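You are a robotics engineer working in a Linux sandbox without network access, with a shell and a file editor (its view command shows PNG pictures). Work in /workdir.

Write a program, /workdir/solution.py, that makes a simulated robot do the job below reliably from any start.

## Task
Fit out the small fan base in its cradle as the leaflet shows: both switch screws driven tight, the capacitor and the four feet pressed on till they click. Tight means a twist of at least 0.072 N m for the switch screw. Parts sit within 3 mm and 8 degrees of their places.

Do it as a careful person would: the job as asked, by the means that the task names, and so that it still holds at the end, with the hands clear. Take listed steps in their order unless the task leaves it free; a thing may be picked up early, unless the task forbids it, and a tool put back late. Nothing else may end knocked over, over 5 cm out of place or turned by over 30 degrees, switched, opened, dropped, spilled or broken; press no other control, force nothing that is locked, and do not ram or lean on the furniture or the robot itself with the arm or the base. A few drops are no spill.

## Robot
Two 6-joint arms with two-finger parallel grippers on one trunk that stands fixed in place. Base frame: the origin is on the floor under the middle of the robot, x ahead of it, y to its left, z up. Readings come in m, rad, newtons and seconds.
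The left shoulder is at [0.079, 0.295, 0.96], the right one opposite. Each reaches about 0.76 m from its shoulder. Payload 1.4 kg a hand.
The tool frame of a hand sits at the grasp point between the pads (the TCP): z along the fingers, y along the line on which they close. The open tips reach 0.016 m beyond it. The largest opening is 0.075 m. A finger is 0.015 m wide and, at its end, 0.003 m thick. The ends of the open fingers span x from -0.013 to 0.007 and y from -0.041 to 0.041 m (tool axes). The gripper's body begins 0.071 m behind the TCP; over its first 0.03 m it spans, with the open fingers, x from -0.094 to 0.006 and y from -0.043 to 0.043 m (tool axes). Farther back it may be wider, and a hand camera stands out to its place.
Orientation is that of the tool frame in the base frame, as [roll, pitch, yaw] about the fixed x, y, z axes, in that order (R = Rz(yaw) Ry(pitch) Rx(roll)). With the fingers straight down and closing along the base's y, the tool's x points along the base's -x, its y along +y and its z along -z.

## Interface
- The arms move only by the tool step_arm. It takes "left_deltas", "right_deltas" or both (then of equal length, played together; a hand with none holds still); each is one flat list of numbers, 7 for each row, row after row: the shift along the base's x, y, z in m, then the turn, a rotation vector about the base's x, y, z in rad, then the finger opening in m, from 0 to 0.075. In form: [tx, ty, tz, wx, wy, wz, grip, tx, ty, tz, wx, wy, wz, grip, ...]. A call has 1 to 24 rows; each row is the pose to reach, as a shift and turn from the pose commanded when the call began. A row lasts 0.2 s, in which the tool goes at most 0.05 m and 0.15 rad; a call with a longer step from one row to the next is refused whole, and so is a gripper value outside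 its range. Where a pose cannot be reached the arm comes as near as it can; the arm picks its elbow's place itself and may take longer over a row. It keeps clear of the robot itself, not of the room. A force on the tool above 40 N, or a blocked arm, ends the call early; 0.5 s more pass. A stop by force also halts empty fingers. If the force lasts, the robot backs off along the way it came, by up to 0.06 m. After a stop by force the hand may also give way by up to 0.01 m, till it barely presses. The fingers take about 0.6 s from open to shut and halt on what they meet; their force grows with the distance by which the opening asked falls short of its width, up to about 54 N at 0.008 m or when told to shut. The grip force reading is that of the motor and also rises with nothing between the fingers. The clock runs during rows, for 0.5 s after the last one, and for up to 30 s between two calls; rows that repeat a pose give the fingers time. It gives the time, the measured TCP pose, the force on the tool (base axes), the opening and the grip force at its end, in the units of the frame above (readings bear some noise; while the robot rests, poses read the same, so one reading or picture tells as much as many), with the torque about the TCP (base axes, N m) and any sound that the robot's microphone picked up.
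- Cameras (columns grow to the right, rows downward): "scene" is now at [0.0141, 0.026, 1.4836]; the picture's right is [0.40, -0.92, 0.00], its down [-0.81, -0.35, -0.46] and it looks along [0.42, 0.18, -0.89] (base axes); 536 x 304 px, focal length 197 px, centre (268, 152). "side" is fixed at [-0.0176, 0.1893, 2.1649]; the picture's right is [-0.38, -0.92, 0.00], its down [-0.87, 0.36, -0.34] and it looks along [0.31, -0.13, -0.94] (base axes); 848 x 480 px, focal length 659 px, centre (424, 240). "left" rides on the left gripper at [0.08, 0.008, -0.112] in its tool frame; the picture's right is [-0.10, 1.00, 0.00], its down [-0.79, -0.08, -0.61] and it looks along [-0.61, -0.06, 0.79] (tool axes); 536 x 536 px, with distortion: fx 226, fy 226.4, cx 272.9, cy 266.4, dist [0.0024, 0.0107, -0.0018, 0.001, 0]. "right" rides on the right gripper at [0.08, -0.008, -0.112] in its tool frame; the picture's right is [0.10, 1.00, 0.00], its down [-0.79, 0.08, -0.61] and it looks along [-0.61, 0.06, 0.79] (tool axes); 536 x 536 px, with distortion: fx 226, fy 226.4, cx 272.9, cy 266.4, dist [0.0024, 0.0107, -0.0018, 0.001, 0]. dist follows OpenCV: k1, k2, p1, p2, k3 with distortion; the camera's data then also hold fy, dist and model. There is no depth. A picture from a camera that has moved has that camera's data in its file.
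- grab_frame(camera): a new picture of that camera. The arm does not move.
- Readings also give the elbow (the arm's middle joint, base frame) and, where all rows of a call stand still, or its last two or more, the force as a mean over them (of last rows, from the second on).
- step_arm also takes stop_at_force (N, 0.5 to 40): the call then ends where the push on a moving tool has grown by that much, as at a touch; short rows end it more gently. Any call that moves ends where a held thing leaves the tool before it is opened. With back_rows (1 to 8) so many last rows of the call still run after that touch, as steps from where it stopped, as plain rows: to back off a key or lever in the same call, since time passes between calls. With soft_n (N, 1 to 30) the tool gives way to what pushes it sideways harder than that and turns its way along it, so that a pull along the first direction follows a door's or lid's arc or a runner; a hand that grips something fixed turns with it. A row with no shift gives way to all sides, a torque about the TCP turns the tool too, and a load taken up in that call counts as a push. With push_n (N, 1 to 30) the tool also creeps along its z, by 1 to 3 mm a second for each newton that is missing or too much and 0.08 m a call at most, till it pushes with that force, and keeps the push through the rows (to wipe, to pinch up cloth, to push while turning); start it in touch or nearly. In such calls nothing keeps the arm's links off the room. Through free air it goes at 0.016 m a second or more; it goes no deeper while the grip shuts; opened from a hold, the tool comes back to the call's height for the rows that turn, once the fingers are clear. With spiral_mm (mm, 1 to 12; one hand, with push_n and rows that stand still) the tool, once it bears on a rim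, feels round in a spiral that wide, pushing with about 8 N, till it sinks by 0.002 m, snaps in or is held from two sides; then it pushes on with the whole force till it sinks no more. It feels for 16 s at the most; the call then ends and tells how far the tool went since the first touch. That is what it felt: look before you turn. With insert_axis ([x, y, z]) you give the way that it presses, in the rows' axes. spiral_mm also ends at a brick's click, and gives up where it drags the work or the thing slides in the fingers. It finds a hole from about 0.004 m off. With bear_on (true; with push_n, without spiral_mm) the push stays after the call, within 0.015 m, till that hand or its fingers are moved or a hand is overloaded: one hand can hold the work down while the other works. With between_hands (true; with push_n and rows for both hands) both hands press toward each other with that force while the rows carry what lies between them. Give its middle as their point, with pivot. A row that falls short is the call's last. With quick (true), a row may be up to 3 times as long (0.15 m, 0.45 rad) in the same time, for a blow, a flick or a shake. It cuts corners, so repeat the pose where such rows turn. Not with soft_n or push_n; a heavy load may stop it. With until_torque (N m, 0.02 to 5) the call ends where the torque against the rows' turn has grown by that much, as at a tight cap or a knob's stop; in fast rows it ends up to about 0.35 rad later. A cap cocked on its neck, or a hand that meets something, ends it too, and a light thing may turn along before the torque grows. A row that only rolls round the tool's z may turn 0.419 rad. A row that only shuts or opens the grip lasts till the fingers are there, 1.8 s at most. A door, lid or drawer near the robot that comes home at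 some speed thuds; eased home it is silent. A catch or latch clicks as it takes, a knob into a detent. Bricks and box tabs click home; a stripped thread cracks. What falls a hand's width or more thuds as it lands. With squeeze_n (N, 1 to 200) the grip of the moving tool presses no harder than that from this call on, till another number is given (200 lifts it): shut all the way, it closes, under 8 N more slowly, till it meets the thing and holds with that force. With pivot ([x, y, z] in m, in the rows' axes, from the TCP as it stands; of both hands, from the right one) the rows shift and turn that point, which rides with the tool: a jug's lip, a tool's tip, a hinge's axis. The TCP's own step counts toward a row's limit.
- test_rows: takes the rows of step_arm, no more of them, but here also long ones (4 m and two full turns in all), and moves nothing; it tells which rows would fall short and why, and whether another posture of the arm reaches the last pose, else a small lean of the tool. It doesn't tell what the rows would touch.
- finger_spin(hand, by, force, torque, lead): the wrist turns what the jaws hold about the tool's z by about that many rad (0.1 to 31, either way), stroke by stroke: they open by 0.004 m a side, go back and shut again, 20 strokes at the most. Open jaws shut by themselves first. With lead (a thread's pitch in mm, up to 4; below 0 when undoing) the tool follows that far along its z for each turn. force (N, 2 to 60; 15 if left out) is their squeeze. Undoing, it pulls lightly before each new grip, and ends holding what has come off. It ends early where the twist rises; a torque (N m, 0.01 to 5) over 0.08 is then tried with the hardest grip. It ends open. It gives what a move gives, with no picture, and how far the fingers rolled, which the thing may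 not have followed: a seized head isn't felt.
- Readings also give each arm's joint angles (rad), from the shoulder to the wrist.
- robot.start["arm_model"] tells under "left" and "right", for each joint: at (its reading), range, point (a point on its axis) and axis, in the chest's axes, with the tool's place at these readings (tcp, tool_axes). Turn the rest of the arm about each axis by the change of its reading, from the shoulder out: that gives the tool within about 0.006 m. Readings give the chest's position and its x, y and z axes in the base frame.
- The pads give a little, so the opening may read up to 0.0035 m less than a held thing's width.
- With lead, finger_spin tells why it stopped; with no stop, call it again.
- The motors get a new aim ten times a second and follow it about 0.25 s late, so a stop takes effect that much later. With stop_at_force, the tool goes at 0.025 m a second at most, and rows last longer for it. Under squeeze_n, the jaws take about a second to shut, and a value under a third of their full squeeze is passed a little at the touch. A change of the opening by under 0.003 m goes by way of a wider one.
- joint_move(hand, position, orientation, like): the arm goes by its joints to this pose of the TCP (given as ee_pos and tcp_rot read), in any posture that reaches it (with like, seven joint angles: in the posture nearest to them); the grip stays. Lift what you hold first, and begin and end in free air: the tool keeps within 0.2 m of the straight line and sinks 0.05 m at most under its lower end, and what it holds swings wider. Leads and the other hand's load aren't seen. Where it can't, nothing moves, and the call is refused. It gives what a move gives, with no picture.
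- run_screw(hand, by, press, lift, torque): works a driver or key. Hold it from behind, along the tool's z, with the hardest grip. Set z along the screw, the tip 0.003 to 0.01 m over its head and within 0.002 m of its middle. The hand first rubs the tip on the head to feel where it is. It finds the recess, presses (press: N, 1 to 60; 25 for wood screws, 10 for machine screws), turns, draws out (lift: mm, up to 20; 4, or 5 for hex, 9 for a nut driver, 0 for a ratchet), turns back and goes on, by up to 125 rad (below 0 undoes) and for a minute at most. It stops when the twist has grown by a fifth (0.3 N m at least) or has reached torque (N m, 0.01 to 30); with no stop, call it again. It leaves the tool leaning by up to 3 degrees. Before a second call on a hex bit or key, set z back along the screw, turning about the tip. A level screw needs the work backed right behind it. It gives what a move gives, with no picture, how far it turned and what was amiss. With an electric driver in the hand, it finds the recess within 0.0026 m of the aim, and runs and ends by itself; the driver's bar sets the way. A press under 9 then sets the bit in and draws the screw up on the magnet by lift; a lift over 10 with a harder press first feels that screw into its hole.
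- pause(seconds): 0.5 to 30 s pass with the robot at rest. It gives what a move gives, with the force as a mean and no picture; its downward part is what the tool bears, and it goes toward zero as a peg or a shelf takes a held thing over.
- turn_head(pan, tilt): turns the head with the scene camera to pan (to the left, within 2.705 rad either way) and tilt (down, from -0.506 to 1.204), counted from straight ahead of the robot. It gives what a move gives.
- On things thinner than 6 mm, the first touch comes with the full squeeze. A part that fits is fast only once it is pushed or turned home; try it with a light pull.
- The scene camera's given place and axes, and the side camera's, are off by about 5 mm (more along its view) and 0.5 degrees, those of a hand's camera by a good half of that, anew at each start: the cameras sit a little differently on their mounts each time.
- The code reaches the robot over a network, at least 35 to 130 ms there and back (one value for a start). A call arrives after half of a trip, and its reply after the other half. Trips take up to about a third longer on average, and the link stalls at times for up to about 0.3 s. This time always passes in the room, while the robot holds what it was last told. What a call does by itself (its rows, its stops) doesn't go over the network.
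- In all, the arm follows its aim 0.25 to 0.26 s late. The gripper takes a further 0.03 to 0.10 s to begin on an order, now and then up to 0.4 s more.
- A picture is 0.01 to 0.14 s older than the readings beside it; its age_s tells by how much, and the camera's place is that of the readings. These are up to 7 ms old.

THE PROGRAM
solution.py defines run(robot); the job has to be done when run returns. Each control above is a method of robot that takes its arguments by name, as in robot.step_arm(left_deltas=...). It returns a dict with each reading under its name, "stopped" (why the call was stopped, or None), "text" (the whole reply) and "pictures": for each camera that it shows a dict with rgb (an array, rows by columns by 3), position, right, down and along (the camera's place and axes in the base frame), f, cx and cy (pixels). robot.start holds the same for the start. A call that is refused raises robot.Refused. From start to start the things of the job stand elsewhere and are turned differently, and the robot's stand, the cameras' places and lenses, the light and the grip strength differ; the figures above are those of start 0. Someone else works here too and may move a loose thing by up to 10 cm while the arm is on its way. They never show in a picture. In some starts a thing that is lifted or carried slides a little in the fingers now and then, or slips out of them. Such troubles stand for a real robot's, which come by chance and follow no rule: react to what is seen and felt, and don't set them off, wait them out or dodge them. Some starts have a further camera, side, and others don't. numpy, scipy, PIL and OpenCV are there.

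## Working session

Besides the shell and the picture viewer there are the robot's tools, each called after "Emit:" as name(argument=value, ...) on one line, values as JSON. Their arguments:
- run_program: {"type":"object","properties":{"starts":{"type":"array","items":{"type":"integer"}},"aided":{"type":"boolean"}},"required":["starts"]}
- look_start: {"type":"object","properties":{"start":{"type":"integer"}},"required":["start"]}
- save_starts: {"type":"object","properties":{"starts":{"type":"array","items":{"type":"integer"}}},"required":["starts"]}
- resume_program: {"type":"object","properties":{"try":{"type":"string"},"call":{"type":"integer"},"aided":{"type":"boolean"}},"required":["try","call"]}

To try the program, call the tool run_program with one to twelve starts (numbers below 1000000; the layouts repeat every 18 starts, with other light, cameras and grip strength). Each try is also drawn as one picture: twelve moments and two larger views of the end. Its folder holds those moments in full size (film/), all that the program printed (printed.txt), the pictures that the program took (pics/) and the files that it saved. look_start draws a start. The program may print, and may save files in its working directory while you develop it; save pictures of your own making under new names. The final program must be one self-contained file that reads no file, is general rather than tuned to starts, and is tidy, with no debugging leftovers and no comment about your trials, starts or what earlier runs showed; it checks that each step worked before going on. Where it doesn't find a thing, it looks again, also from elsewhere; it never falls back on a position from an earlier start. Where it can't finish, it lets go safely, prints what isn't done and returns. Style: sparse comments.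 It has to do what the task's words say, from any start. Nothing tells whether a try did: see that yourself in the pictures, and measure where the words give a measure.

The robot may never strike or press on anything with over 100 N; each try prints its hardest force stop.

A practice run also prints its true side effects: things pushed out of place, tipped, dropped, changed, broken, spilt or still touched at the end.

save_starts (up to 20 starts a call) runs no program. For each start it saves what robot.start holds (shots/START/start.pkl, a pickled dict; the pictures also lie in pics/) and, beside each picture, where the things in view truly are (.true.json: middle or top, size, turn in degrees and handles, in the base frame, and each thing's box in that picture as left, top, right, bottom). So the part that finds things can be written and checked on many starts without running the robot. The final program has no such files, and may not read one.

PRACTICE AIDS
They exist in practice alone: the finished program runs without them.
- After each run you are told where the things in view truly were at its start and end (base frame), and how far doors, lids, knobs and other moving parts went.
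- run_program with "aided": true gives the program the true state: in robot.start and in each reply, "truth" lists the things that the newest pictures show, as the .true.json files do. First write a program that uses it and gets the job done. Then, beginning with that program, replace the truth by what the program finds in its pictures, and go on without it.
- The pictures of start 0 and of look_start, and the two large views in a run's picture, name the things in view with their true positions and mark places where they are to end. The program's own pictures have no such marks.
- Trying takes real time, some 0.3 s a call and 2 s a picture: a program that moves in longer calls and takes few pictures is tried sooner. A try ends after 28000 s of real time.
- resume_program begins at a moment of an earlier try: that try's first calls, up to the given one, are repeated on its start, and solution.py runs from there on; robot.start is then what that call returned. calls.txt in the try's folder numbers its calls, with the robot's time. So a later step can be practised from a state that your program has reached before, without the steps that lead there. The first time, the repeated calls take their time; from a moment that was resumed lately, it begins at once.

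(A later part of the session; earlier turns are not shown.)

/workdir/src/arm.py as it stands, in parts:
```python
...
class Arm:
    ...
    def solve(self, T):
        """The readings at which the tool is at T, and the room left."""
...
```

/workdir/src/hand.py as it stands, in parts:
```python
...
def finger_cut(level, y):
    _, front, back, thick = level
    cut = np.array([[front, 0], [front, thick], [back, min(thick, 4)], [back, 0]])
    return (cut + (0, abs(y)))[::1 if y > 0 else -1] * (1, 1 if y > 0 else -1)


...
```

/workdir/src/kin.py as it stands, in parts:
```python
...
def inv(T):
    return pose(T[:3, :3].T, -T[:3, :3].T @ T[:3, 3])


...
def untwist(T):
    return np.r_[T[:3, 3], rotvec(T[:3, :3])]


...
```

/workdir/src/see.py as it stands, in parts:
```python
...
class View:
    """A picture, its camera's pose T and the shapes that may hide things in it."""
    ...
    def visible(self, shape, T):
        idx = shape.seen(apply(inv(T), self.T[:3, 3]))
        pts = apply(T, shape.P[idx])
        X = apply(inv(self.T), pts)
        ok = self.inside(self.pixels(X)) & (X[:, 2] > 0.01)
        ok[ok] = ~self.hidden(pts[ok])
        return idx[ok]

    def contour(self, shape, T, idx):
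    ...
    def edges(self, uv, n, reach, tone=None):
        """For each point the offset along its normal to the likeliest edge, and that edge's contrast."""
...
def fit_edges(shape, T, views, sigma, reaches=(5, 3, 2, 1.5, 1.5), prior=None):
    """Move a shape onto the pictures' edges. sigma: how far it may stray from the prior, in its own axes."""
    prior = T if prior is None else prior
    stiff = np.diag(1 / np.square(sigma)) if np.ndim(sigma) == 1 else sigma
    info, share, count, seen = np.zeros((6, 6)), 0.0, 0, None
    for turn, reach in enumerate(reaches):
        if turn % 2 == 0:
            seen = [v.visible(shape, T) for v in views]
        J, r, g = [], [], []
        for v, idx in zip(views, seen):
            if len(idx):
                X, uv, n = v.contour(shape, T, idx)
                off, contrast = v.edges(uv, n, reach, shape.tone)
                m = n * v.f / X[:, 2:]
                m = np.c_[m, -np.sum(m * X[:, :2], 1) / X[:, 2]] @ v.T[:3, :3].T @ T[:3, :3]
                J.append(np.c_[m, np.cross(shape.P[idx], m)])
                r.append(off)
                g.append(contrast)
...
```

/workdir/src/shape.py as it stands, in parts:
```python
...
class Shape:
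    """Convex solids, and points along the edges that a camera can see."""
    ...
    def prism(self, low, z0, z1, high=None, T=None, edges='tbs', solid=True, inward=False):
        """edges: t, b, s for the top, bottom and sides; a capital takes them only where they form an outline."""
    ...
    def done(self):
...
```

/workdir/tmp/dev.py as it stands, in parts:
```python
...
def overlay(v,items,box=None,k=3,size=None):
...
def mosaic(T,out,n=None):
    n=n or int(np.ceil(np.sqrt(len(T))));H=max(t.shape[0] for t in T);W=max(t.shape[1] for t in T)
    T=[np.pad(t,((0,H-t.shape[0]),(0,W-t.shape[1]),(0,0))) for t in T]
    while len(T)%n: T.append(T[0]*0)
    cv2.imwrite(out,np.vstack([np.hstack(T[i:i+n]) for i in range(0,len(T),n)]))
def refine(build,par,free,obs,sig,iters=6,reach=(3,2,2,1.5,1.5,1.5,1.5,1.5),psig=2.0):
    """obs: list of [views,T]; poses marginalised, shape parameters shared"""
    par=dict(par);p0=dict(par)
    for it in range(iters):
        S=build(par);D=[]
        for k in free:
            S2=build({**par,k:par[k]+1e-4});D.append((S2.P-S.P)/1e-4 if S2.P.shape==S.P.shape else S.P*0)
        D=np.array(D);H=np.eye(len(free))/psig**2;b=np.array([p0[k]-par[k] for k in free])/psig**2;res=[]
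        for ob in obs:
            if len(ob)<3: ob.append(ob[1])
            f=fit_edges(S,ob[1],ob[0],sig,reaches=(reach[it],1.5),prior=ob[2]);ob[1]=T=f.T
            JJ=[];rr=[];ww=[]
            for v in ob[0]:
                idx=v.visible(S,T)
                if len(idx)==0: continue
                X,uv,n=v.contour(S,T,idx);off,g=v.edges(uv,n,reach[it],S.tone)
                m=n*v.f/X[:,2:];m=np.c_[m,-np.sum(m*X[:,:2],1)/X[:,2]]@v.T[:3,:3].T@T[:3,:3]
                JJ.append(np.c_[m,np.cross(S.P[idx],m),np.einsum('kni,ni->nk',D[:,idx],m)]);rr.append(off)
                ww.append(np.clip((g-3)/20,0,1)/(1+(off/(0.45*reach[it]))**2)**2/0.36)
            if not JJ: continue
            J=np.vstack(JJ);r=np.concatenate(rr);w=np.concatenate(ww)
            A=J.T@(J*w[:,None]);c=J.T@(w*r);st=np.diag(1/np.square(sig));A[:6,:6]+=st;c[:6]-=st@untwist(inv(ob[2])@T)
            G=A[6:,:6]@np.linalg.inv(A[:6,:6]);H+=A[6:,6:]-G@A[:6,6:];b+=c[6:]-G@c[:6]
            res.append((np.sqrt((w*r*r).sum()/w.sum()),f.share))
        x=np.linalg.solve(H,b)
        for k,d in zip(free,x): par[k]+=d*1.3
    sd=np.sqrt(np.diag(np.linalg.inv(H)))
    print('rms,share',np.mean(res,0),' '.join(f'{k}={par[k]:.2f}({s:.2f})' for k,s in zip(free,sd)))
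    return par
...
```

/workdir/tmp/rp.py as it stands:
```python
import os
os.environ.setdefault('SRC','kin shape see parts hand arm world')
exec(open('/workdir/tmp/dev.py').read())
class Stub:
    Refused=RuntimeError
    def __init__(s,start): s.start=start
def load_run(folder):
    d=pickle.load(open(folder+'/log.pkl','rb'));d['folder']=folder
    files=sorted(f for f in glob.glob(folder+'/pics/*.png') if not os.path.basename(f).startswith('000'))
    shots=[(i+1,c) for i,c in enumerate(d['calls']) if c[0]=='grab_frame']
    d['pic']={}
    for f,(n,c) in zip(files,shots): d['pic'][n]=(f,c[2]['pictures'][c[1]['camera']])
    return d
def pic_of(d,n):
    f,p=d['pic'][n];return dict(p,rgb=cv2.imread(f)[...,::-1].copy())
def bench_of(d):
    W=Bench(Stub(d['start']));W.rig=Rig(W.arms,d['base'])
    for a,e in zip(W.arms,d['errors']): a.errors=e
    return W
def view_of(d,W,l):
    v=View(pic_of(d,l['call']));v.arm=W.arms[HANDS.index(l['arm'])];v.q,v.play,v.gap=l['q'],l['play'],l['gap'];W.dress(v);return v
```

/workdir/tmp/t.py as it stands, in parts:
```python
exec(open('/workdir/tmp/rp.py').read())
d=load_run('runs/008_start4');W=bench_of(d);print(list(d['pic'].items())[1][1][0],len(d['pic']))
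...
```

View /workdir/tmp/a.png

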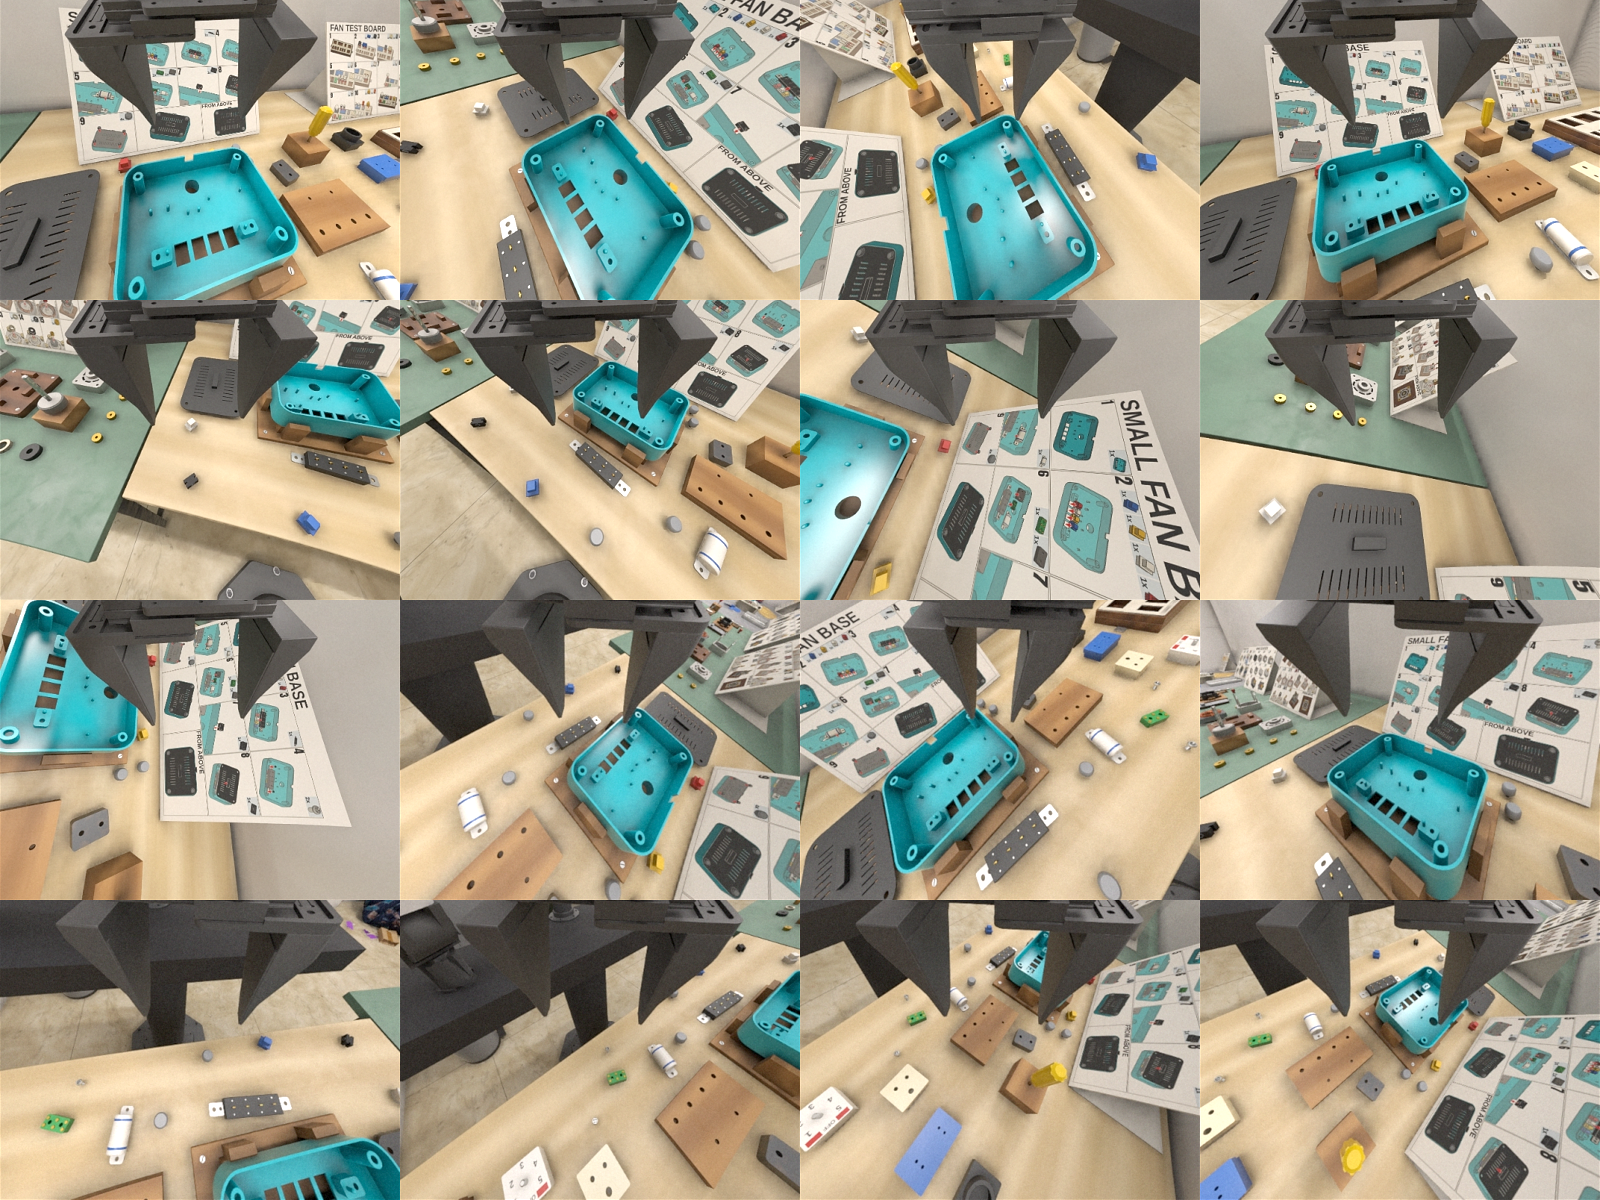

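Emit:
run_program(starts=[9,10,11,12,13,14,15,16,17], aided=true)

```text
start 9: the program ran to its end; ended at 76 s after 40 calls; force stops 0; side effects: none; picture: runs/009_start9/film.png
truly, at the start (base frame, m): red piano key middle [0.372, 0.319, 0.753], turned 9.0 degrees; white piano key middle [0.242, 0.302, 0.753], turned -16.0 degrees; yellow piano key middle [0.326, 0.398, 0.753], turned 47.0 degrees; blue piano key middle [0.21, 0.444, 0.753], turned 174.0 degrees; piano switch middle [0.28, 0.371, 0.751], turned -52.0 degrees; ballast weight middle [0.555, 0.428, 0.749], turned -49.0 degrees; terminal block middle [0.512, 0.459, 0.747], turned 48.0 degrees; cord grommet middle [0.137, 0.526, 0.748], turned 132.0 degrees; vented base plate middle [0.174, 0.73, 0.756], turned 16.0 degrees; switch screw middle [0.395, 0.263, 0.748], turned 43.0 degrees; run capacitor middle [0.412, 0.174, 0.753], turned -153.0 degrees; push-in foot middle [0.337, 0.237, 0.752], turned -106.0 degrees; push-in foot middle [0.507, 0.112, 0.752], turned 114.0 degrees; push-in foot middle [0.569, 0.482, 0.752], turned -174.0 degrees; push-in foot middle [0.606, 0.313, 0.752], turned 177.0 degrees; plate rest middle [0.219, 0.665, 0.746], turned -45.0 degrees
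truly, at the end (base frame, m): red piano key middle [0.372, 0.319, 0.753], turned 9.0 degrees; white piano key middle [0.242, 0.302, 0.753], turned -16.0 degrees; yellow piano key middle [0.326, 0.398, 0.753], turned 47.0 degrees; blue piano key middle [0.21, 0.444, 0.753], turned 174.0 degrees; piano switch middle [0.28, 0.371, 0.751], turned -52.0 degrees; ballast weight middle [0.555, 0.428, 0.749], turned -49.0 degrees; terminal block middle [0.512, 0.459, 0.747], turned 48.0 degrees; cord grommet middle [0.137, 0.526, 0.748], turned 132.0 degrees; vented base plate middle [0.174, 0.73, 0.756], turned 16.0 degrees; switch screw middle [0.476, 0.582, 0.748], turned 27.0 degrees; run capacitor middle [0.412, 0.174, 0.753], turned -153.0 degrees; push-in foot middle [0.337, 0.237, 0.752], turned -106.0 degrees; push-in foot middle [0.507, 0.112, 0.752], turned 114.0 degrees; push-in foot middle [0.569, 0.482, 0.752], turned -174.0 degrees; push-in foot middle [0.606, 0.313, 0.752], turned 177.0 degrees; small fan base middle [0.371, 0.499, 0.787], turned -45.0 degrees
none base
none base
none base
base [360.21 495.39] 44.763130494133094 rough [364.14 503.82] [0.93 0.93 0.97 0.86 0.87 0.99 0.93 0.9  0.99 0.   0.68 0.78 0.2  0.61 0.77] 76.4 9 2

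start 10: the program ran to its end; ended at 106 s after 47 calls; force stops 0; side effects: none; picture: runs/009_start10/film.png
truly, at the start (base frame, m): red piano key middle [0.513, 0.042, 0.753], turned 90.0 degrees; white piano key middle [0.514, 0.319, 0.753], turned -73.0 degrees; yellow piano key middle [0.436, -0.188, 0.753], turned 144.0 degrees; blue piano key middle [0.418, 0.291, 0.753], turned 11.0 degrees; piano switch middle [0.465, 0.025, 0.751], turned -94.0 degrees; ballast weight middle [0.68, -0.083, 0.749], turned 120.0 degrees; terminal block middle [0.497, -0.079, 0.747], turned -141.0 degrees; cord grommet middle [0.459, 0.241, 0.748], turned 0.0 degrees; vented base plate middle [0.656, 0.363, 0.758], turned -76.0 degrees; switch screw middle [0.389, -0.209, 0.748], turned -66.0 degrees; switch screw middle [0.49, -0.131, 0.748], turned 28.0 degrees; run capacitor middle [0.406, 0.024, 0.753], turned 88.0 degrees; push-in foot middle [0.554, -0.04, 0.752], turned 137.0 degrees; push-in foot middle [0.489, -0.181, 0.752], turned 176.0 degrees; push-in foot middle [0.418, -0.088, 0.752], turned -146.0 degrees; push-in foot middle [0.571, -0.242, 0.752], turned 107.0 degrees
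truly, at the end (base frame, m): red piano key middle [0.513, 0.042, 0.753], turned 90.0 degrees; white piano key middle [0.514, 0.319, 0.753], turned -73.0 degrees; yellow piano key middle [0.436, -0.188, 0.753], turned 144.0 degrees; blue piano key middle [0.418, 0.291, 0.753], turned 11.0 degrees; piano switch middle [0.465, 0.025, 0.751], turned -94.0 degrees; ballast weight middle [0.68, -0.083, 0.749], turned 120.0 degrees; terminal block middle [0.497, -0.079, 0.747], turned -141.0 degrees; cord grommet middle [0.459, 0.241, 0.748], turned 0.0 degrees; vented base plate middle [0.656, 0.363, 0.758], turned -76.0 degrees; run capacitor middle [0.406, 0.024, 0.753], turned 88.0 degrees; push-in foot middle [0.554, -0.04, 0.752], turned 137.0 degrees; push-in foot middle [0.489, -0.181, 0.752], turned 176.0 degrees; push-in foot middle [0.418, -0.088, 0.752], turned -146.0 degrees; push-in foot middle [0.571, -0.242, 0.752], turned 107.0 degrees; black bearing cap middle [0.405, 0.63, 0.745], turned -93.0 degrees; motor rotor middle [0.49, 0.62, 0.805], turned -90.0 degrees
none base
base [624.49  82.26] -0.5861291599851916 rough [608.84  89.75] [0.74 0.81 0.85 0.86 0.75 0.82 0.81 0.   0.91 0.87 0.83 0.78 0.83 0.96 0.63 0.66 0.75] 105.6 9 2

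start 11: the program ran to its end; ended at 87 s after 45 calls; force stops 0; side effects: none; picture: runs/009_start11/film.png
truly, at the start (base frame, m): red piano key middle [0.641, 0.281, 0.753], turned 89.0 degrees; white piano key middle [0.33, 0.476, 0.753], turned 23.0 degrees; yellow piano key middle [0.341, 0.428, 0.753], turned 144.0 degrees; blue piano key middle [0.363, 0.275, 0.753], turned 158.0 degrees; piano switch middle [0.37, 0.118, 0.751], turned -95.0 degrees; ballast weight middle [0.57, 0.002, 0.749], turned -65.0 degrees; terminal block middle [0.55, -0.16, 0.747], turned -52.0 degrees; cord grommet middle [0.391, 0.338, 0.748], turned -83.0 degrees; vented base plate middle [0.528, 0.45, 0.758], turned 107.0 degrees; switch screw middle [0.291, 0.157, 0.748], turned 52.0 degrees; switch screw middle [0.381, -0.15, 0.748], turned -51.0 degrees; run capacitor middle [0.325, -0.142, 0.753], turned -152.0 degrees; push-in foot middle [0.391, -0.037, 0.752], turned -99.0 degrees; push-in foot middle [0.333, -0.04, 0.752], turned -26.0 degrees; push-in foot middle [0.636, 0.178, 0.752], turned 145.0 degrees; push-in foot middle [0.456, -0.138, 0.752], turned -110.0 degrees
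truly, at the end (base frame, m): red piano key middle [0.641, 0.281, 0.753], turned 89.0 degrees; white piano key middle [0.33, 0.476, 0.753], turned 23.0 degrees; yellow piano key middle [0.341, 0.428, 0.753], turned 144.0 degrees; blue piano key middle [0.363, 0.275, 0.753], turned 158.0 degrees; piano switch middle [0.37, 0.118, 0.751], turned -95.0 degrees; ballast weight middle [0.57, 0.002, 0.749], turned -65.0 degrees; terminal block middle [0.55, -0.16, 0.747], turned -52.0 degrees; cord grommet middle [0.391, 0.338, 0.748], turned -83.0 degrees; vented base plate middle [0.528, 0.45, 0.758], turned 107.0 degrees; run capacitor middle [0.325, -0.142, 0.753], turned -152.0 degrees; push-in foot middle [0.391, -0.037, 0.752], turned -99.0 degrees; push-in foot middle [0.333, -0.04, 0.752], turned -26.0 degrees; push-in foot middle [0.636, 0.178, 0.752], turned 145.0 degrees; push-in foot middle [0.456, -0.138, 0.752], turned -110.0 degrees; rocker switch middle [0.37, -0.418, 0.755], turned -95.0 degrees; brass thumb nut middle [0.355, 0.625, 0.745], turned -95.0 degrees
none base
base [519.84 181.29] -0.8857523725484547 rough [505.37 191.01] [0.83 0.92 0.89 0.76 0.78 0.77 0.99 0.   0.98 0.   0.96 0.88 0.87 1.   0.   0.8  0.76] 86.7 8 2

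start 12: the program ran to its end; ended at 97 s after 49 calls; force stops 0; side effects: none; picture: runs/009_start12/film.png
truly, at the start (base frame, m): red piano key middle [0.341, 0.121, 0.753], turned -25.0 degrees; white piano key middle [0.374, 0.232, 0.753], turned 110.0 degrees; yellow piano key middle [0.344, -0.152, 0.753], turned -21.0 degrees; blue piano key middle [0.624, 0.162, 0.753], turned -13.0 degrees; piano switch middle [0.386, 0.021, 0.751], turned -91.0 degrees; ballast weight middle [0.303, -0.007, 0.749], turned -41.0 degrees; terminal block middle [0.402, -0.236, 0.747], turned 46.0 degrees; cord grommet middle [0.415, 0.29, 0.748], turned -42.0 degrees; vented base plate middle [0.534, 0.401, 0.755], turned -87.0 degrees; switch screw middle [0.279, -0.055, 0.748], turned 32.0 degrees; run capacitor middle [0.34, -0.255, 0.753], turned 47.0 degrees; push-in foot middle [0.411, -0.086, 0.752], turned -68.0 degrees; push-in foot middle [0.572, -0.264, 0.752], turned -98.0 degrees; push-in foot middle [0.489, -0.24, 0.752], turned 87.0 degrees; push-in foot middle [0.377, 0.172, 0.752], turned -165.0 degrees; parts block middle [0.48, -0.135, 0.75], turned -90.0 degrees
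truly, at the end (base frame, m): red piano key middle [0.341, 0.121, 0.753], turned -25.0 degrees; white piano key middle [0.374, 0.232, 0.753], turned 110.0 degrees; yellow piano key middle [0.344, -0.152, 0.753], turned -21.0 degrees; blue piano key middle [0.624, 0.162, 0.753], turned -13.0 degrees; piano switch middle [0.386, 0.021, 0.751], turned -91.0 degrees; ballast weight middle [0.303, -0.007, 0.749], turned -41.0 degrees; terminal block middle [0.402, -0.236, 0.747], turned 46.0 degrees; cord grommet middle [0.415, 0.29, 0.748], turned -42.0 degrees; vented base plate middle [0.534, 0.401, 0.755], turned -87.0 degrees; run capacitor middle [0.34, -0.255, 0.753], turned 47.0 degrees; push-in foot middle [0.411, -0.086, 0.752], turned -68.0 degrees; push-in foot middle [0.572, -0.264, 0.752], turned -98.0 degrees; push-in foot middle [0.489, -0.24, 0.752], turned 87.0 degrees; push-in foot middle [0.377, 0.172, 0.752], turned -165.0 degrees; motor rotor middle [0.39, 0.62, 0.805], turned -90.0 degrees; rocker switch middle [0.37, -0.518, 0.755], turned -95.0 degrees
base [522.5   84.01] -0.8444004405089373 rough [501.93  85.24] [0.87 0.85 0.91 0.84 0.77 0.79 0.99 0.   0.98 0.   0.86 0.98 0.82 0.89 0.99 0.83 0.87 0.91] 97.3 9 3

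start 13: the program ran to its end; ended at 97 s after 47 calls; force stops 0; side effects: none; picture: runs/009_start13/film.png
truly, at the start (base frame, m): red piano key middle [0.465, 0.442, 0.753], turned -52.0 degrees; white piano key middle [0.483, 0.17, 0.753], turned 56.0 degrees; yellow piano key middle [0.713, 0.278, 0.753], turned -75.0 degrees; blue piano key middle [0.547, 0.276, 0.753], turned -44.0 degrees; piano switch middle [0.474, 0.062, 0.751], turned -86.0 degrees; ballast weight middle [0.721, -0.022, 0.749], turned -72.0 degrees; terminal block middle [0.443, -0.116, 0.747], turned 3.0 degrees; cord grommet middle [0.466, 0.382, 0.748], turned 26.0 degrees; vented base plate middle [0.608, 0.396, 0.758], turned 9.0 degrees; switch screw middle [0.533, -0.201, 0.748], turned -90.0 degrees; run capacitor middle [0.381, 0.169, 0.753], turned 45.0 degrees; push-in foot middle [0.491, 0.256, 0.752], turned 46.0 degrees; push-in foot middle [0.667, -0.014, 0.752], turned -26.0 degrees; push-in foot middle [0.453, -0.156, 0.752], turned -151.0 degrees; push-in foot middle [0.405, 0.019, 0.752], turned -19.0 degrees; parts block middle [0.58, -0.085, 0.75], turned -90.0 degrees
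truly, at the end (base frame, m): red piano key middle [0.465, 0.442, 0.753], turned -52.0 degrees; white piano key middle [0.483, 0.17, 0.753], turned 56.0 degrees; yellow piano key middle [0.713, 0.278, 0.753], turned -75.0 degrees; blue piano key middle [0.547, 0.276, 0.753], turned -44.0 degrees; piano switch middle [0.474, 0.062, 0.751], turned -86.0 degrees; ballast weight middle [0.721, -0.022, 0.749], turned -72.0 degrees; terminal block middle [0.443, -0.116, 0.747], turned 3.0 degrees; cord grommet middle [0.466, 0.382, 0.748], turned 26.0 degrees; vented base plate middle [0.608, 0.396, 0.758], turned 9.0 degrees; switch screw middle [0.533, -0.201, 0.748], turned -90.0 degrees; run capacitor middle [0.381, 0.169, 0.753], turned 45.0 degrees; push-in foot middle [0.491, 0.256, 0.752], turned 46.0 degrees; push-in foot middle [0.667, -0.014, 0.752], turned -26.0 degrees; push-in foot middle [0.453, -0.156, 0.752], turned -151.0 degrees; push-in foot middle [0.405, 0.019, 0.752], turned -19.0 degrees; rocker switch middle [0.47, -0.468, 0.755], turned -95.0 degrees
none base
base [607.48 134.53] -0.7510964517670244 rough [600.48 147.87] [0.86 0.87 0.89 0.87 0.81 0.79 0.93 0.75 0.95 0.96 0.92 0.77 0.87 0.98 0.9  0.85 0.82] 97.3 9 2

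start 14: the program ran to its end; ended at 89 s after 46 calls; force stops 0; side effects: none; picture: runs/009_start14/film.png
truly, at the start (base frame, m): red piano key middle [0.579, 0.264, 0.753], turned -154.0 degrees; white piano key middle [0.355, 0.165, 0.753], turned -29.0 degrees; yellow piano key middle [0.324, 0.299, 0.753], turned -48.0 degrees; blue piano key middle [0.308, 0.142, 0.753], turned 40.0 degrees; piano switch middle [0.337, 0.039, 0.751], turned -71.0 degrees; ballast weight middle [0.546, -0.032, 0.749], turned 27.0 degrees; terminal block middle [0.337, -0.217, 0.747], turned -63.0 degrees; cord grommet middle [0.264, 0.268, 0.748], turned 54.0 degrees; vented base plate middle [0.496, 0.376, 0.758], turned 0.0 degrees; switch screw middle [0.239, 0.006, 0.748], turned -137.0 degrees; switch screw middle [0.276, 0.049, 0.748], turned -97.0 degrees; run capacitor middle [0.311, -0.13, 0.753], turned 42.0 degrees; push-in foot middle [0.568, 0.202, 0.752], turned -160.0 degrees; push-in foot middle [0.537, -0.086, 0.752], turned 88.0 degrees; push-in foot middle [0.251, 0.163, 0.752], turned -59.0 degrees; push-in foot middle [0.411, 0.004, 0.752], turned 154.0 degrees
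truly, at the end (base frame, m): red piano key middle [0.579, 0.264, 0.753], turned -154.0 degrees; white piano key middle [0.355, 0.165, 0.753], turned -29.0 degrees; yellow piano key middle [0.324, 0.299, 0.753], turned -48.0 degrees; blue piano key middle [0.308, 0.142, 0.753], turned 40.0 degrees; piano switch middle [0.337, 0.039, 0.751], turned -71.0 degrees; ballast weight middle [0.546, -0.032, 0.749], turned 27.0 degrees; terminal block middle [0.337, -0.217, 0.747], turned -63.0 degrees; cord grommet middle [0.264, 0.268, 0.748], turned 54.0 degrees; vented base plate middle [0.496, 0.376, 0.758], turned 0.0 degrees; run capacitor middle [0.311, -0.13, 0.753], turned 42.0 degrees; push-in foot middle [0.568, 0.202, 0.752], turned -160.0 degrees; push-in foot middle [0.537, -0.086, 0.752], turned 88.0 degrees; push-in foot middle [0.411, 0.004, 0.752], turned 154.0 degrees; motor rotor middle [0.34, 0.67, 0.805], turned -90.0 degrees; brass thumb nut middle [0.305, 0.575, 0.745], turned -95.0 degrees; rocker switch middle [0.32, -0.468, 0.755], turned -95.0 degrees
base [451.48 143.15] 0.6433755431663116 rough [461.05 147.42] [0.89 0.96 0.96 0.86 0.83 0.99 0.85 0.88 0.98 0.   0.93 0.99 0.84 0.91 0.8  0.82 0.   0.99] 88.9 8 2

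start 15: the program ran to its end; ended at 91 s after 45 calls; force stops 0; side effects: none; picture: runs/009_start15/film.png
truly, at the start (base frame, m): red piano key middle [0.396, 0.071, 0.753], turned -163.0 degrees; white piano key middle [0.389, 0.308, 0.753], turned 48.0 degrees; yellow piano key middle [0.397, -0.015, 0.753], turned 110.0 degrees; blue piano key middle [0.38, 0.368, 0.753], turned -143.0 degrees; piano switch middle [0.401, 0.154, 0.751], turned -20.0 degrees; ballast weight middle [0.685, 0.12, 0.749], turned -80.0 degrees; terminal block middle [0.428, -0.097, 0.747], turned -90.0 degrees; cord grommet middle [0.449, 0.323, 0.748], turned -32.0 degrees; vented base plate middle [0.589, 0.382, 0.758], turned 171.0 degrees; switch screw middle [0.495, -0.193, 0.748], turned -154.0 degrees; switch screw middle [0.344, -0.045, 0.748], turned 35.0 degrees; run capacitor middle [0.396, -0.186, 0.753], turned 15.0 degrees; push-in foot middle [0.654, -0.07, 0.752], turned -162.0 degrees; push-in foot middle [0.543, -0.205, 0.752], turned -117.0 degrees; push-in foot middle [0.438, 0.071, 0.752], turned -132.0 degrees; push-in foot middle [0.61, -0.025, 0.752], turned -28.0 degrees
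truly, at the end (base frame, m): red piano key middle [0.396, 0.071, 0.753], turned -163.0 degrees; white piano key middle [0.389, 0.308, 0.753], turned 48.0 degrees; yellow piano key middle [0.397, -0.015, 0.753], turned 110.0 degrees; blue piano key middle [0.38, 0.368, 0.753], turned -143.0 degrees; piano switch middle [0.401, 0.154, 0.751], turned -20.0 degrees; ballast weight middle [0.685, 0.12, 0.749], turned -80.0 degrees; terminal block middle [0.428, -0.097, 0.747], turned -90.0 degrees; cord grommet middle [0.449, 0.323, 0.748], turned -32.0 degrees; vented base plate middle [0.589, 0.382, 0.758], turned 171.0 degrees; run capacitor middle [0.396, -0.186, 0.753], turned 15.0 degrees; push-in foot middle [0.654, -0.07, 0.752], turned -162.0 degrees; push-in foot middle [0.543, -0.205, 0.752], turned -117.0 degrees; push-in foot middle [0.438, 0.071, 0.752], turned -132.0 degrees; push-in foot middle [0.61, -0.025, 0.752], turned -28.0 degrees; rocker switch middle [0.42, -0.468, 0.755], turned -95.0 degrees; motor rotor middle [0.44, 0.67, 0.805], turned -90.0 degrees
none base
base [566.19 141.37] -0.09274391324834437 rough [562.87 136.46] [0.87 0.9  0.92 0.87 0.84 0.83 0.95 0.   0.99 0.   0.93 0.85 0.87 0.99 0.79 0.74 0.73] 90.9 9 2

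start 16: the program ran to its end; ended at 88 s after 45 calls; force stops 0; side effects: none; picture: runs/009_start16/film.png
truly, at the start (base frame, m): red piano key middle [0.623, -0.05, 0.753], turned 161.0 degrees; white piano key middle [0.395, 0.244, 0.753], turned 128.0 degrees; yellow piano key middle [0.408, -0.12, 0.753], turned -40.0 degrees; blue piano key middle [0.329, 0.243, 0.753], turned 7.0 degrees; piano switch middle [0.368, -0.017, 0.751], turned 98.0 degrees; ballast weight middle [0.593, -0.16, 0.749], turned 0.0 degrees; terminal block middle [0.399, -0.217, 0.747], turned 90.0 degrees; cord grommet middle [0.444, 0.185, 0.748], turned 42.0 degrees; vented base plate middle [0.533, 0.35, 0.755], turned 82.0 degrees; switch screw middle [0.297, 0.08, 0.748], turned -16.0 degrees; switch screw middle [0.652, -0.011, 0.748], turned -101.0 degrees; run capacitor middle [0.299, 0.004, 0.753], turned -117.0 degrees; push-in foot middle [0.313, -0.08, 0.752], turned -96.0 degrees; push-in foot middle [0.401, -0.295, 0.752], turned 150.0 degrees; push-in foot middle [0.338, -0.334, 0.752], turned -114.0 degrees; push-in foot middle [0.569, -0.097, 0.752], turned 73.0 degrees
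truly, at the end (base frame, m): red piano key middle [0.623, -0.05, 0.753], turned 161.0 degrees; white piano key middle [0.395, 0.244, 0.753], turned 128.0 degrees; yellow piano key middle [0.408, -0.12, 0.753], turned -40.0 degrees; blue piano key middle [0.329, 0.243, 0.753], turned 7.0 degrees; piano switch middle [0.368, -0.017, 0.751], turned 98.0 degrees; ballast weight middle [0.593, -0.16, 0.749], turned 0.0 degrees; terminal block middle [0.399, -0.217, 0.747], turned 90.0 degrees; cord grommet middle [0.444, 0.185, 0.748], turned 42.0 degrees; vented base plate middle [0.533, 0.35, 0.755], turned 82.0 degrees; switch screw middle [0.652, -0.011, 0.748], turned -101.0 degrees; run capacitor middle [0.299, 0.004, 0.753], turned -117.0 degrees; push-in foot middle [0.313, -0.08, 0.752], turned -96.0 degrees; push-in foot middle [0.401, -0.295, 0.752], turned 150.0 degrees; push-in foot middle [0.338, -0.334, 0.752], turned -114.0 degrees; push-in foot middle [0.569, -0.097, 0.752], turned 73.0 degrees; motor rotor middle [0.39, 0.57, 0.805], turned -90.0 degrees
base [528.41  36.72] -0.512684402619345 rough [503.76  40.37] [0.87 0.9  0.91 0.87 0.78 0.8  0.96 0.   0.97 0.   0.95 0.97 0.9  0.91 0.96 0.91 0.86 0.91] 87.5 8 2

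start 17: the program ran to its end; ended at 100 s after 51 calls; force stops 0; side effects: none; picture: runs/009_start17/film.png
truly, at the start (base frame, m): red piano key middle [0.414, 0.36, 0.753], turned 26.0 degrees; white piano key middle [0.421, 0.065, 0.753], turned -130.0 degrees; yellow piano key middle [0.466, 0.302, 0.753], turned -177.0 degrees; blue piano key middle [0.351, 0.14, 0.753], turned -55.0 degrees; piano switch middle [0.395, -0.063, 0.751], turned 82.0 degrees; ballast weight middle [0.646, -0.154, 0.749], turned -179.0 degrees; terminal block middle [0.596, -0.114, 0.747], turned 98.0 degrees; cord grommet middle [0.419, 0.167, 0.748], turned 84.0 degrees; vented base plate middle [0.602, 0.277, 0.758], turned 66.0 degrees; switch screw middle [0.435, 0.166, 0.748], turned 65.0 degrees; switch screw middle [0.475, -0.087, 0.743], turned -170.0 degrees; run capacitor middle [0.568, -0.296, 0.753], turned 141.0 degrees; push-in foot middle [0.449, -0.156, 0.752], turned 12.0 degrees; push-in foot middle [0.448, -0.117, 0.752], turned -171.0 degrees; push-in foot middle [0.45, -0.26, 0.752], turned -140.0 degrees; push-in foot middle [0.378, -0.285, 0.752], turned 160.0 degrees
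truly, at the end (base frame, m): red piano key middle [0.414, 0.36, 0.753], turned 26.0 degrees; white piano key middle [0.421, 0.065, 0.753], turned -130.0 degrees; yellow piano key middle [0.466, 0.302, 0.753], turned -177.0 degrees; blue piano key middle [0.351, 0.14, 0.753], turned -55.0 degrees; piano switch middle [0.395, -0.063, 0.751], turned 82.0 degrees; ballast weight middle [0.646, -0.154, 0.749], turned -179.0 degrees; terminal block middle [0.596, -0.114, 0.747], turned 98.0 degrees; cord grommet middle [0.419, 0.167, 0.748], turned 84.0 degrees; vented base plate middle [0.602, 0.277, 0.758], turned 66.0 degrees; run capacitor middle [0.568, -0.296, 0.753], turned 141.0 degrees; push-in foot middle [0.449, -0.156, 0.752], turned 12.0 degrees; push-in foot middle [0.448, -0.117, 0.752], turned -171.0 degrees; push-in foot middle [0.45, -0.26, 0.752], turned -140.0 degrees; push-in foot middle [0.378, -0.285, 0.752], turned 160.0 degrees; motor rotor middle [0.44, 0.57, 0.805], turned -90.0 degrees; black bearing cap middle [0.355, 0.58, 0.745], turned -93.0 degrees
base [560.7   42.68] 0.28119670577871986 rough [548.5   44.57] [0.85 0.89 0.9  0.84 0.75 0.84 0.89 0.68 0.93 0.   0.87 0.98 0.89 0.88 0.99 0.88 0.88 0.91] 99.5 8 3
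```

```bash
cd /workdir && python - <<'E'
s=open('src/see.py').read()
s=s.replace("""    prior = T if prior is None else prior
""","""    prior = T if prior is None else prior
    shapes = shape if isinstance(shape, list) else [shape] * len(views)
""")
s=s.replace("seen = [v.visible(shape, T) for v in views]","seen = [v.visible(s, T) for v, s in zip(views, shapes)]")
s=s.replace("for v, idx in zip(views, seen):","for v, shape, idx in zip(views, shapes, seen):")
open('src/see.py','w').write(s)
E
cat > tmp/fitfinger.py <<'E'
exec(open('/workdir/tmp/rp.py').read())
import copy
def fshape(p,gap):
    L=[[-36,p['f0'],p['b0'],p['t0']],[p['z1'],p['f1'],p['b1'],p['t1']],[16,p['f2'],p['b2'],p['t2']]]
    s=Shape(1.5,-np.ones(3))
    for y in (-gap/2-p['g'],gap/2+p['g']):
        for a,b in zip(L,L[1:]): s.prism(finger_cut(a,y),a[0],b[0],finger_cut(b,y),edges='ST' if b[0]==16 else 'S')
    return s.done()
par=dict(f0=8,b0=-43.5,t0=15,z1=6,f1=5.2,b1=-13,t1=5,f2=4.5,b2=-5,t2=2.5,g=0.01)
obs=[]
for f in sorted(glob.glob('runs/00[89]_start*')):
    d=load_run(f);W=bench_of(d)
    for A in W.arms:
        L=[l for l in d['log'] if l['arm']==A.name];vs=[]
        for g in (75,50,30):
            for l in [l for l in L if abs(l['gap']*1e3-g)<2][:2]:
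                v=View(pic_of(d,l['call']));v.gap=l['gap']*1e3;v.T=A.lens;vs.append(v)
        if len({round(v.gap) for v in vs})>=3: obs.append([vs,np.eye(4),A.errors[24:],f,A.name])
print(len(obs));sig=np.array([3e-3]*3+[5e-3]*3)
def sh(p,vs):
    c={};return [c.setdefault(round(v.gap,1),None) or c.__setitem__(round(v.gap,1),fshape(p,v.gap)) or c[round(v.gap,1)] for v in vs]
free=list(par);p0=dict(par)
for it,reach in enumerate((4,3,3,2,2,1.5,1.5,1.5)):
    H=np.eye(len(free))/9;b=np.array([p0[k]-par[k] for k in free])/9;res=[];cache={}
    for ob in obs:
        S=sh(par,ob[0]);f=fit_edges(S,ob[1],ob[0],sig,reaches=(12,10,8,6,5,4) if it==0 else (reach,reach),prior=np.eye(4));ob[1]=T=f.T
        JJ=[];rr=[];ww=[]
        for v,s in zip(ob[0],S):
            k=round(v.gap/5)
            if k not in cache:
                s0=fshape(par,v.gap);cache[k]=np.array([(fshape({**par,a:par[a]+1e-4},v.gap).P-s0.P)/1e-4 for a in free])
            idx=v.visible(s,T);X,uv,n=v.contour(s,T,idx);off,g=v.edges(uv,n,reach,s.tone)
            m=n*v.f/X[:,2:];m=np.c_[m,-np.sum(m*X[:,:2],1)/X[:,2]]@v.T[:3,:3].T@T[:3,:3]
            JJ.append(np.c_[m,np.cross(s.P[idx],m),np.einsum('kni,ni->nk',cache[k][:,idx],m)]);rr.append(off);ww.append(np.clip((g-3)/20,0,1)/(1+(off/(0.45*reach))**2)**2/0.36)
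        J=np.vstack(JJ);r=np.concatenate(rr);w=np.concatenate(ww)
        A=J.T@(J*w[:,None]);c=J.T@(w*r);st=np.diag(1/sig**2);A[:6,:6]+=st;c[:6]-=st@untwist(T)
        G=A[6:,:6]@np.linalg.inv(A[:6,:6]);H+=A[6:,6:]-G@A[:6,6:];b+=c[6:]-G@c[:6];res.append((np.sqrt((w*r*r).sum()/w.sum()),f.share))
    for k,x in zip(free,np.linalg.solve(H,b)): par[k]+=x
    print(np.mean(res,0),' '.join(f'{k}={par[k]:.2f}' for k in free))
E1=[];E2=[]
for ob in obs:
    A=Arm(Stub(load_run(ob[3])['start']),ob[4]);e=untwist(inv(A.lens)@inv(ob[1])@A.lens);E1.append(e);E2.append(ob[2])
E1=np.array(E1)*1e3;E2=np.array(E2)*1e3
print('fingers',E1.mean(0),E1.std(0));print('base',E2.mean(0),E2.std(0));print('diff',(E1-E2).std(0),np.array([np.corrcoef(E1[:,k],E2[:,k])[0,1] for k in range(6)]))
mosaic([overlay(v,[(fshape(par,v.gap),obs[3][1])],box=[190,215,350,325],size=520) for v in (obs[3][0][0],obs[3][0][2],obs[3][0][-1])],'tmp/a.png',3)
E
time python tmp/fitfinger.py
```

```text
34
[0.68 0.55] f0=7.31 b0=-42.32 t0=14.68 z1=19.35 f1=4.27 b1=-5.72 t1=-0.07 f2=4.88 b2=-5.49 t2=2.77 g=0.52
[0.56 0.58] f0=7.65 b0=-44.05 t0=14.41 z1=21.15 f1=3.25 b1=-6.19 t1=0.43 f2=5.15 b2=-5.15 t2=3.01 g=0.66
[0.55 0.59] f0=8.17 b0=-44.72 t0=14.18 z1=23.11 f1=2.42 b1=-5.55 t1=0.90 f2=5.53 b2=-5.56 t2=3.01 g=0.70
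[0.43 0.58] f0=8.53 b0=-44.77 t0=13.96 z1=24.86 f1=1.41 b1=-4.54 t1=1.25 f2=5.54 b2=-6.31 t2=3.05 g=0.71
[0.43 0.58] f0=8.83 b0=-45.06 t0=13.74 z1=26.78 f1=0.43 b1=-3.48 t1=1.51 f2=5.61 b2=-6.91 t2=3.05 g=0.72
[0.35 0.56] f0=9.00 b0=-45.11 t0=13.61 z1=28.21 f1=-0.41 b1=-2.72 t1=1.68 f2=5.61 b2=-7.29 t2=3.05 g=0.73
[0.35 0.56] f0=9.14 b0=-45.13 t0=13.47 z1=29.52 f1=-1.22 b1=-1.92 t1=1.81 f2=5.56 b2=-7.54 t2=3.06 g=0.75
[0.35 0.55] f0=9.28 b0=-45.21 t0=13.34 z1=30.86 f1=-1.99 b1=-1.15 t1=1.91 f2=5.58 b2=-7.73 t2=3.04 g=0.76
fingers [ 0.5  -0.73  1.04  0.58  0.92  1.06] [2.08 1.57 3.95 2.07 1.71 3.95]
base [ 0.72  0.73 -0.97 -1.72  0.83  0.27] [1.86 1.72 3.45 2.79 2.59 1.98]
diff [0.5  1.01 1.   2.83 2.44 3.79] [0.97 0.82 0.97 0.35 0.42 0.33]
real	0m14.975s
user	0m14.552s
sys	0m0.454s
```

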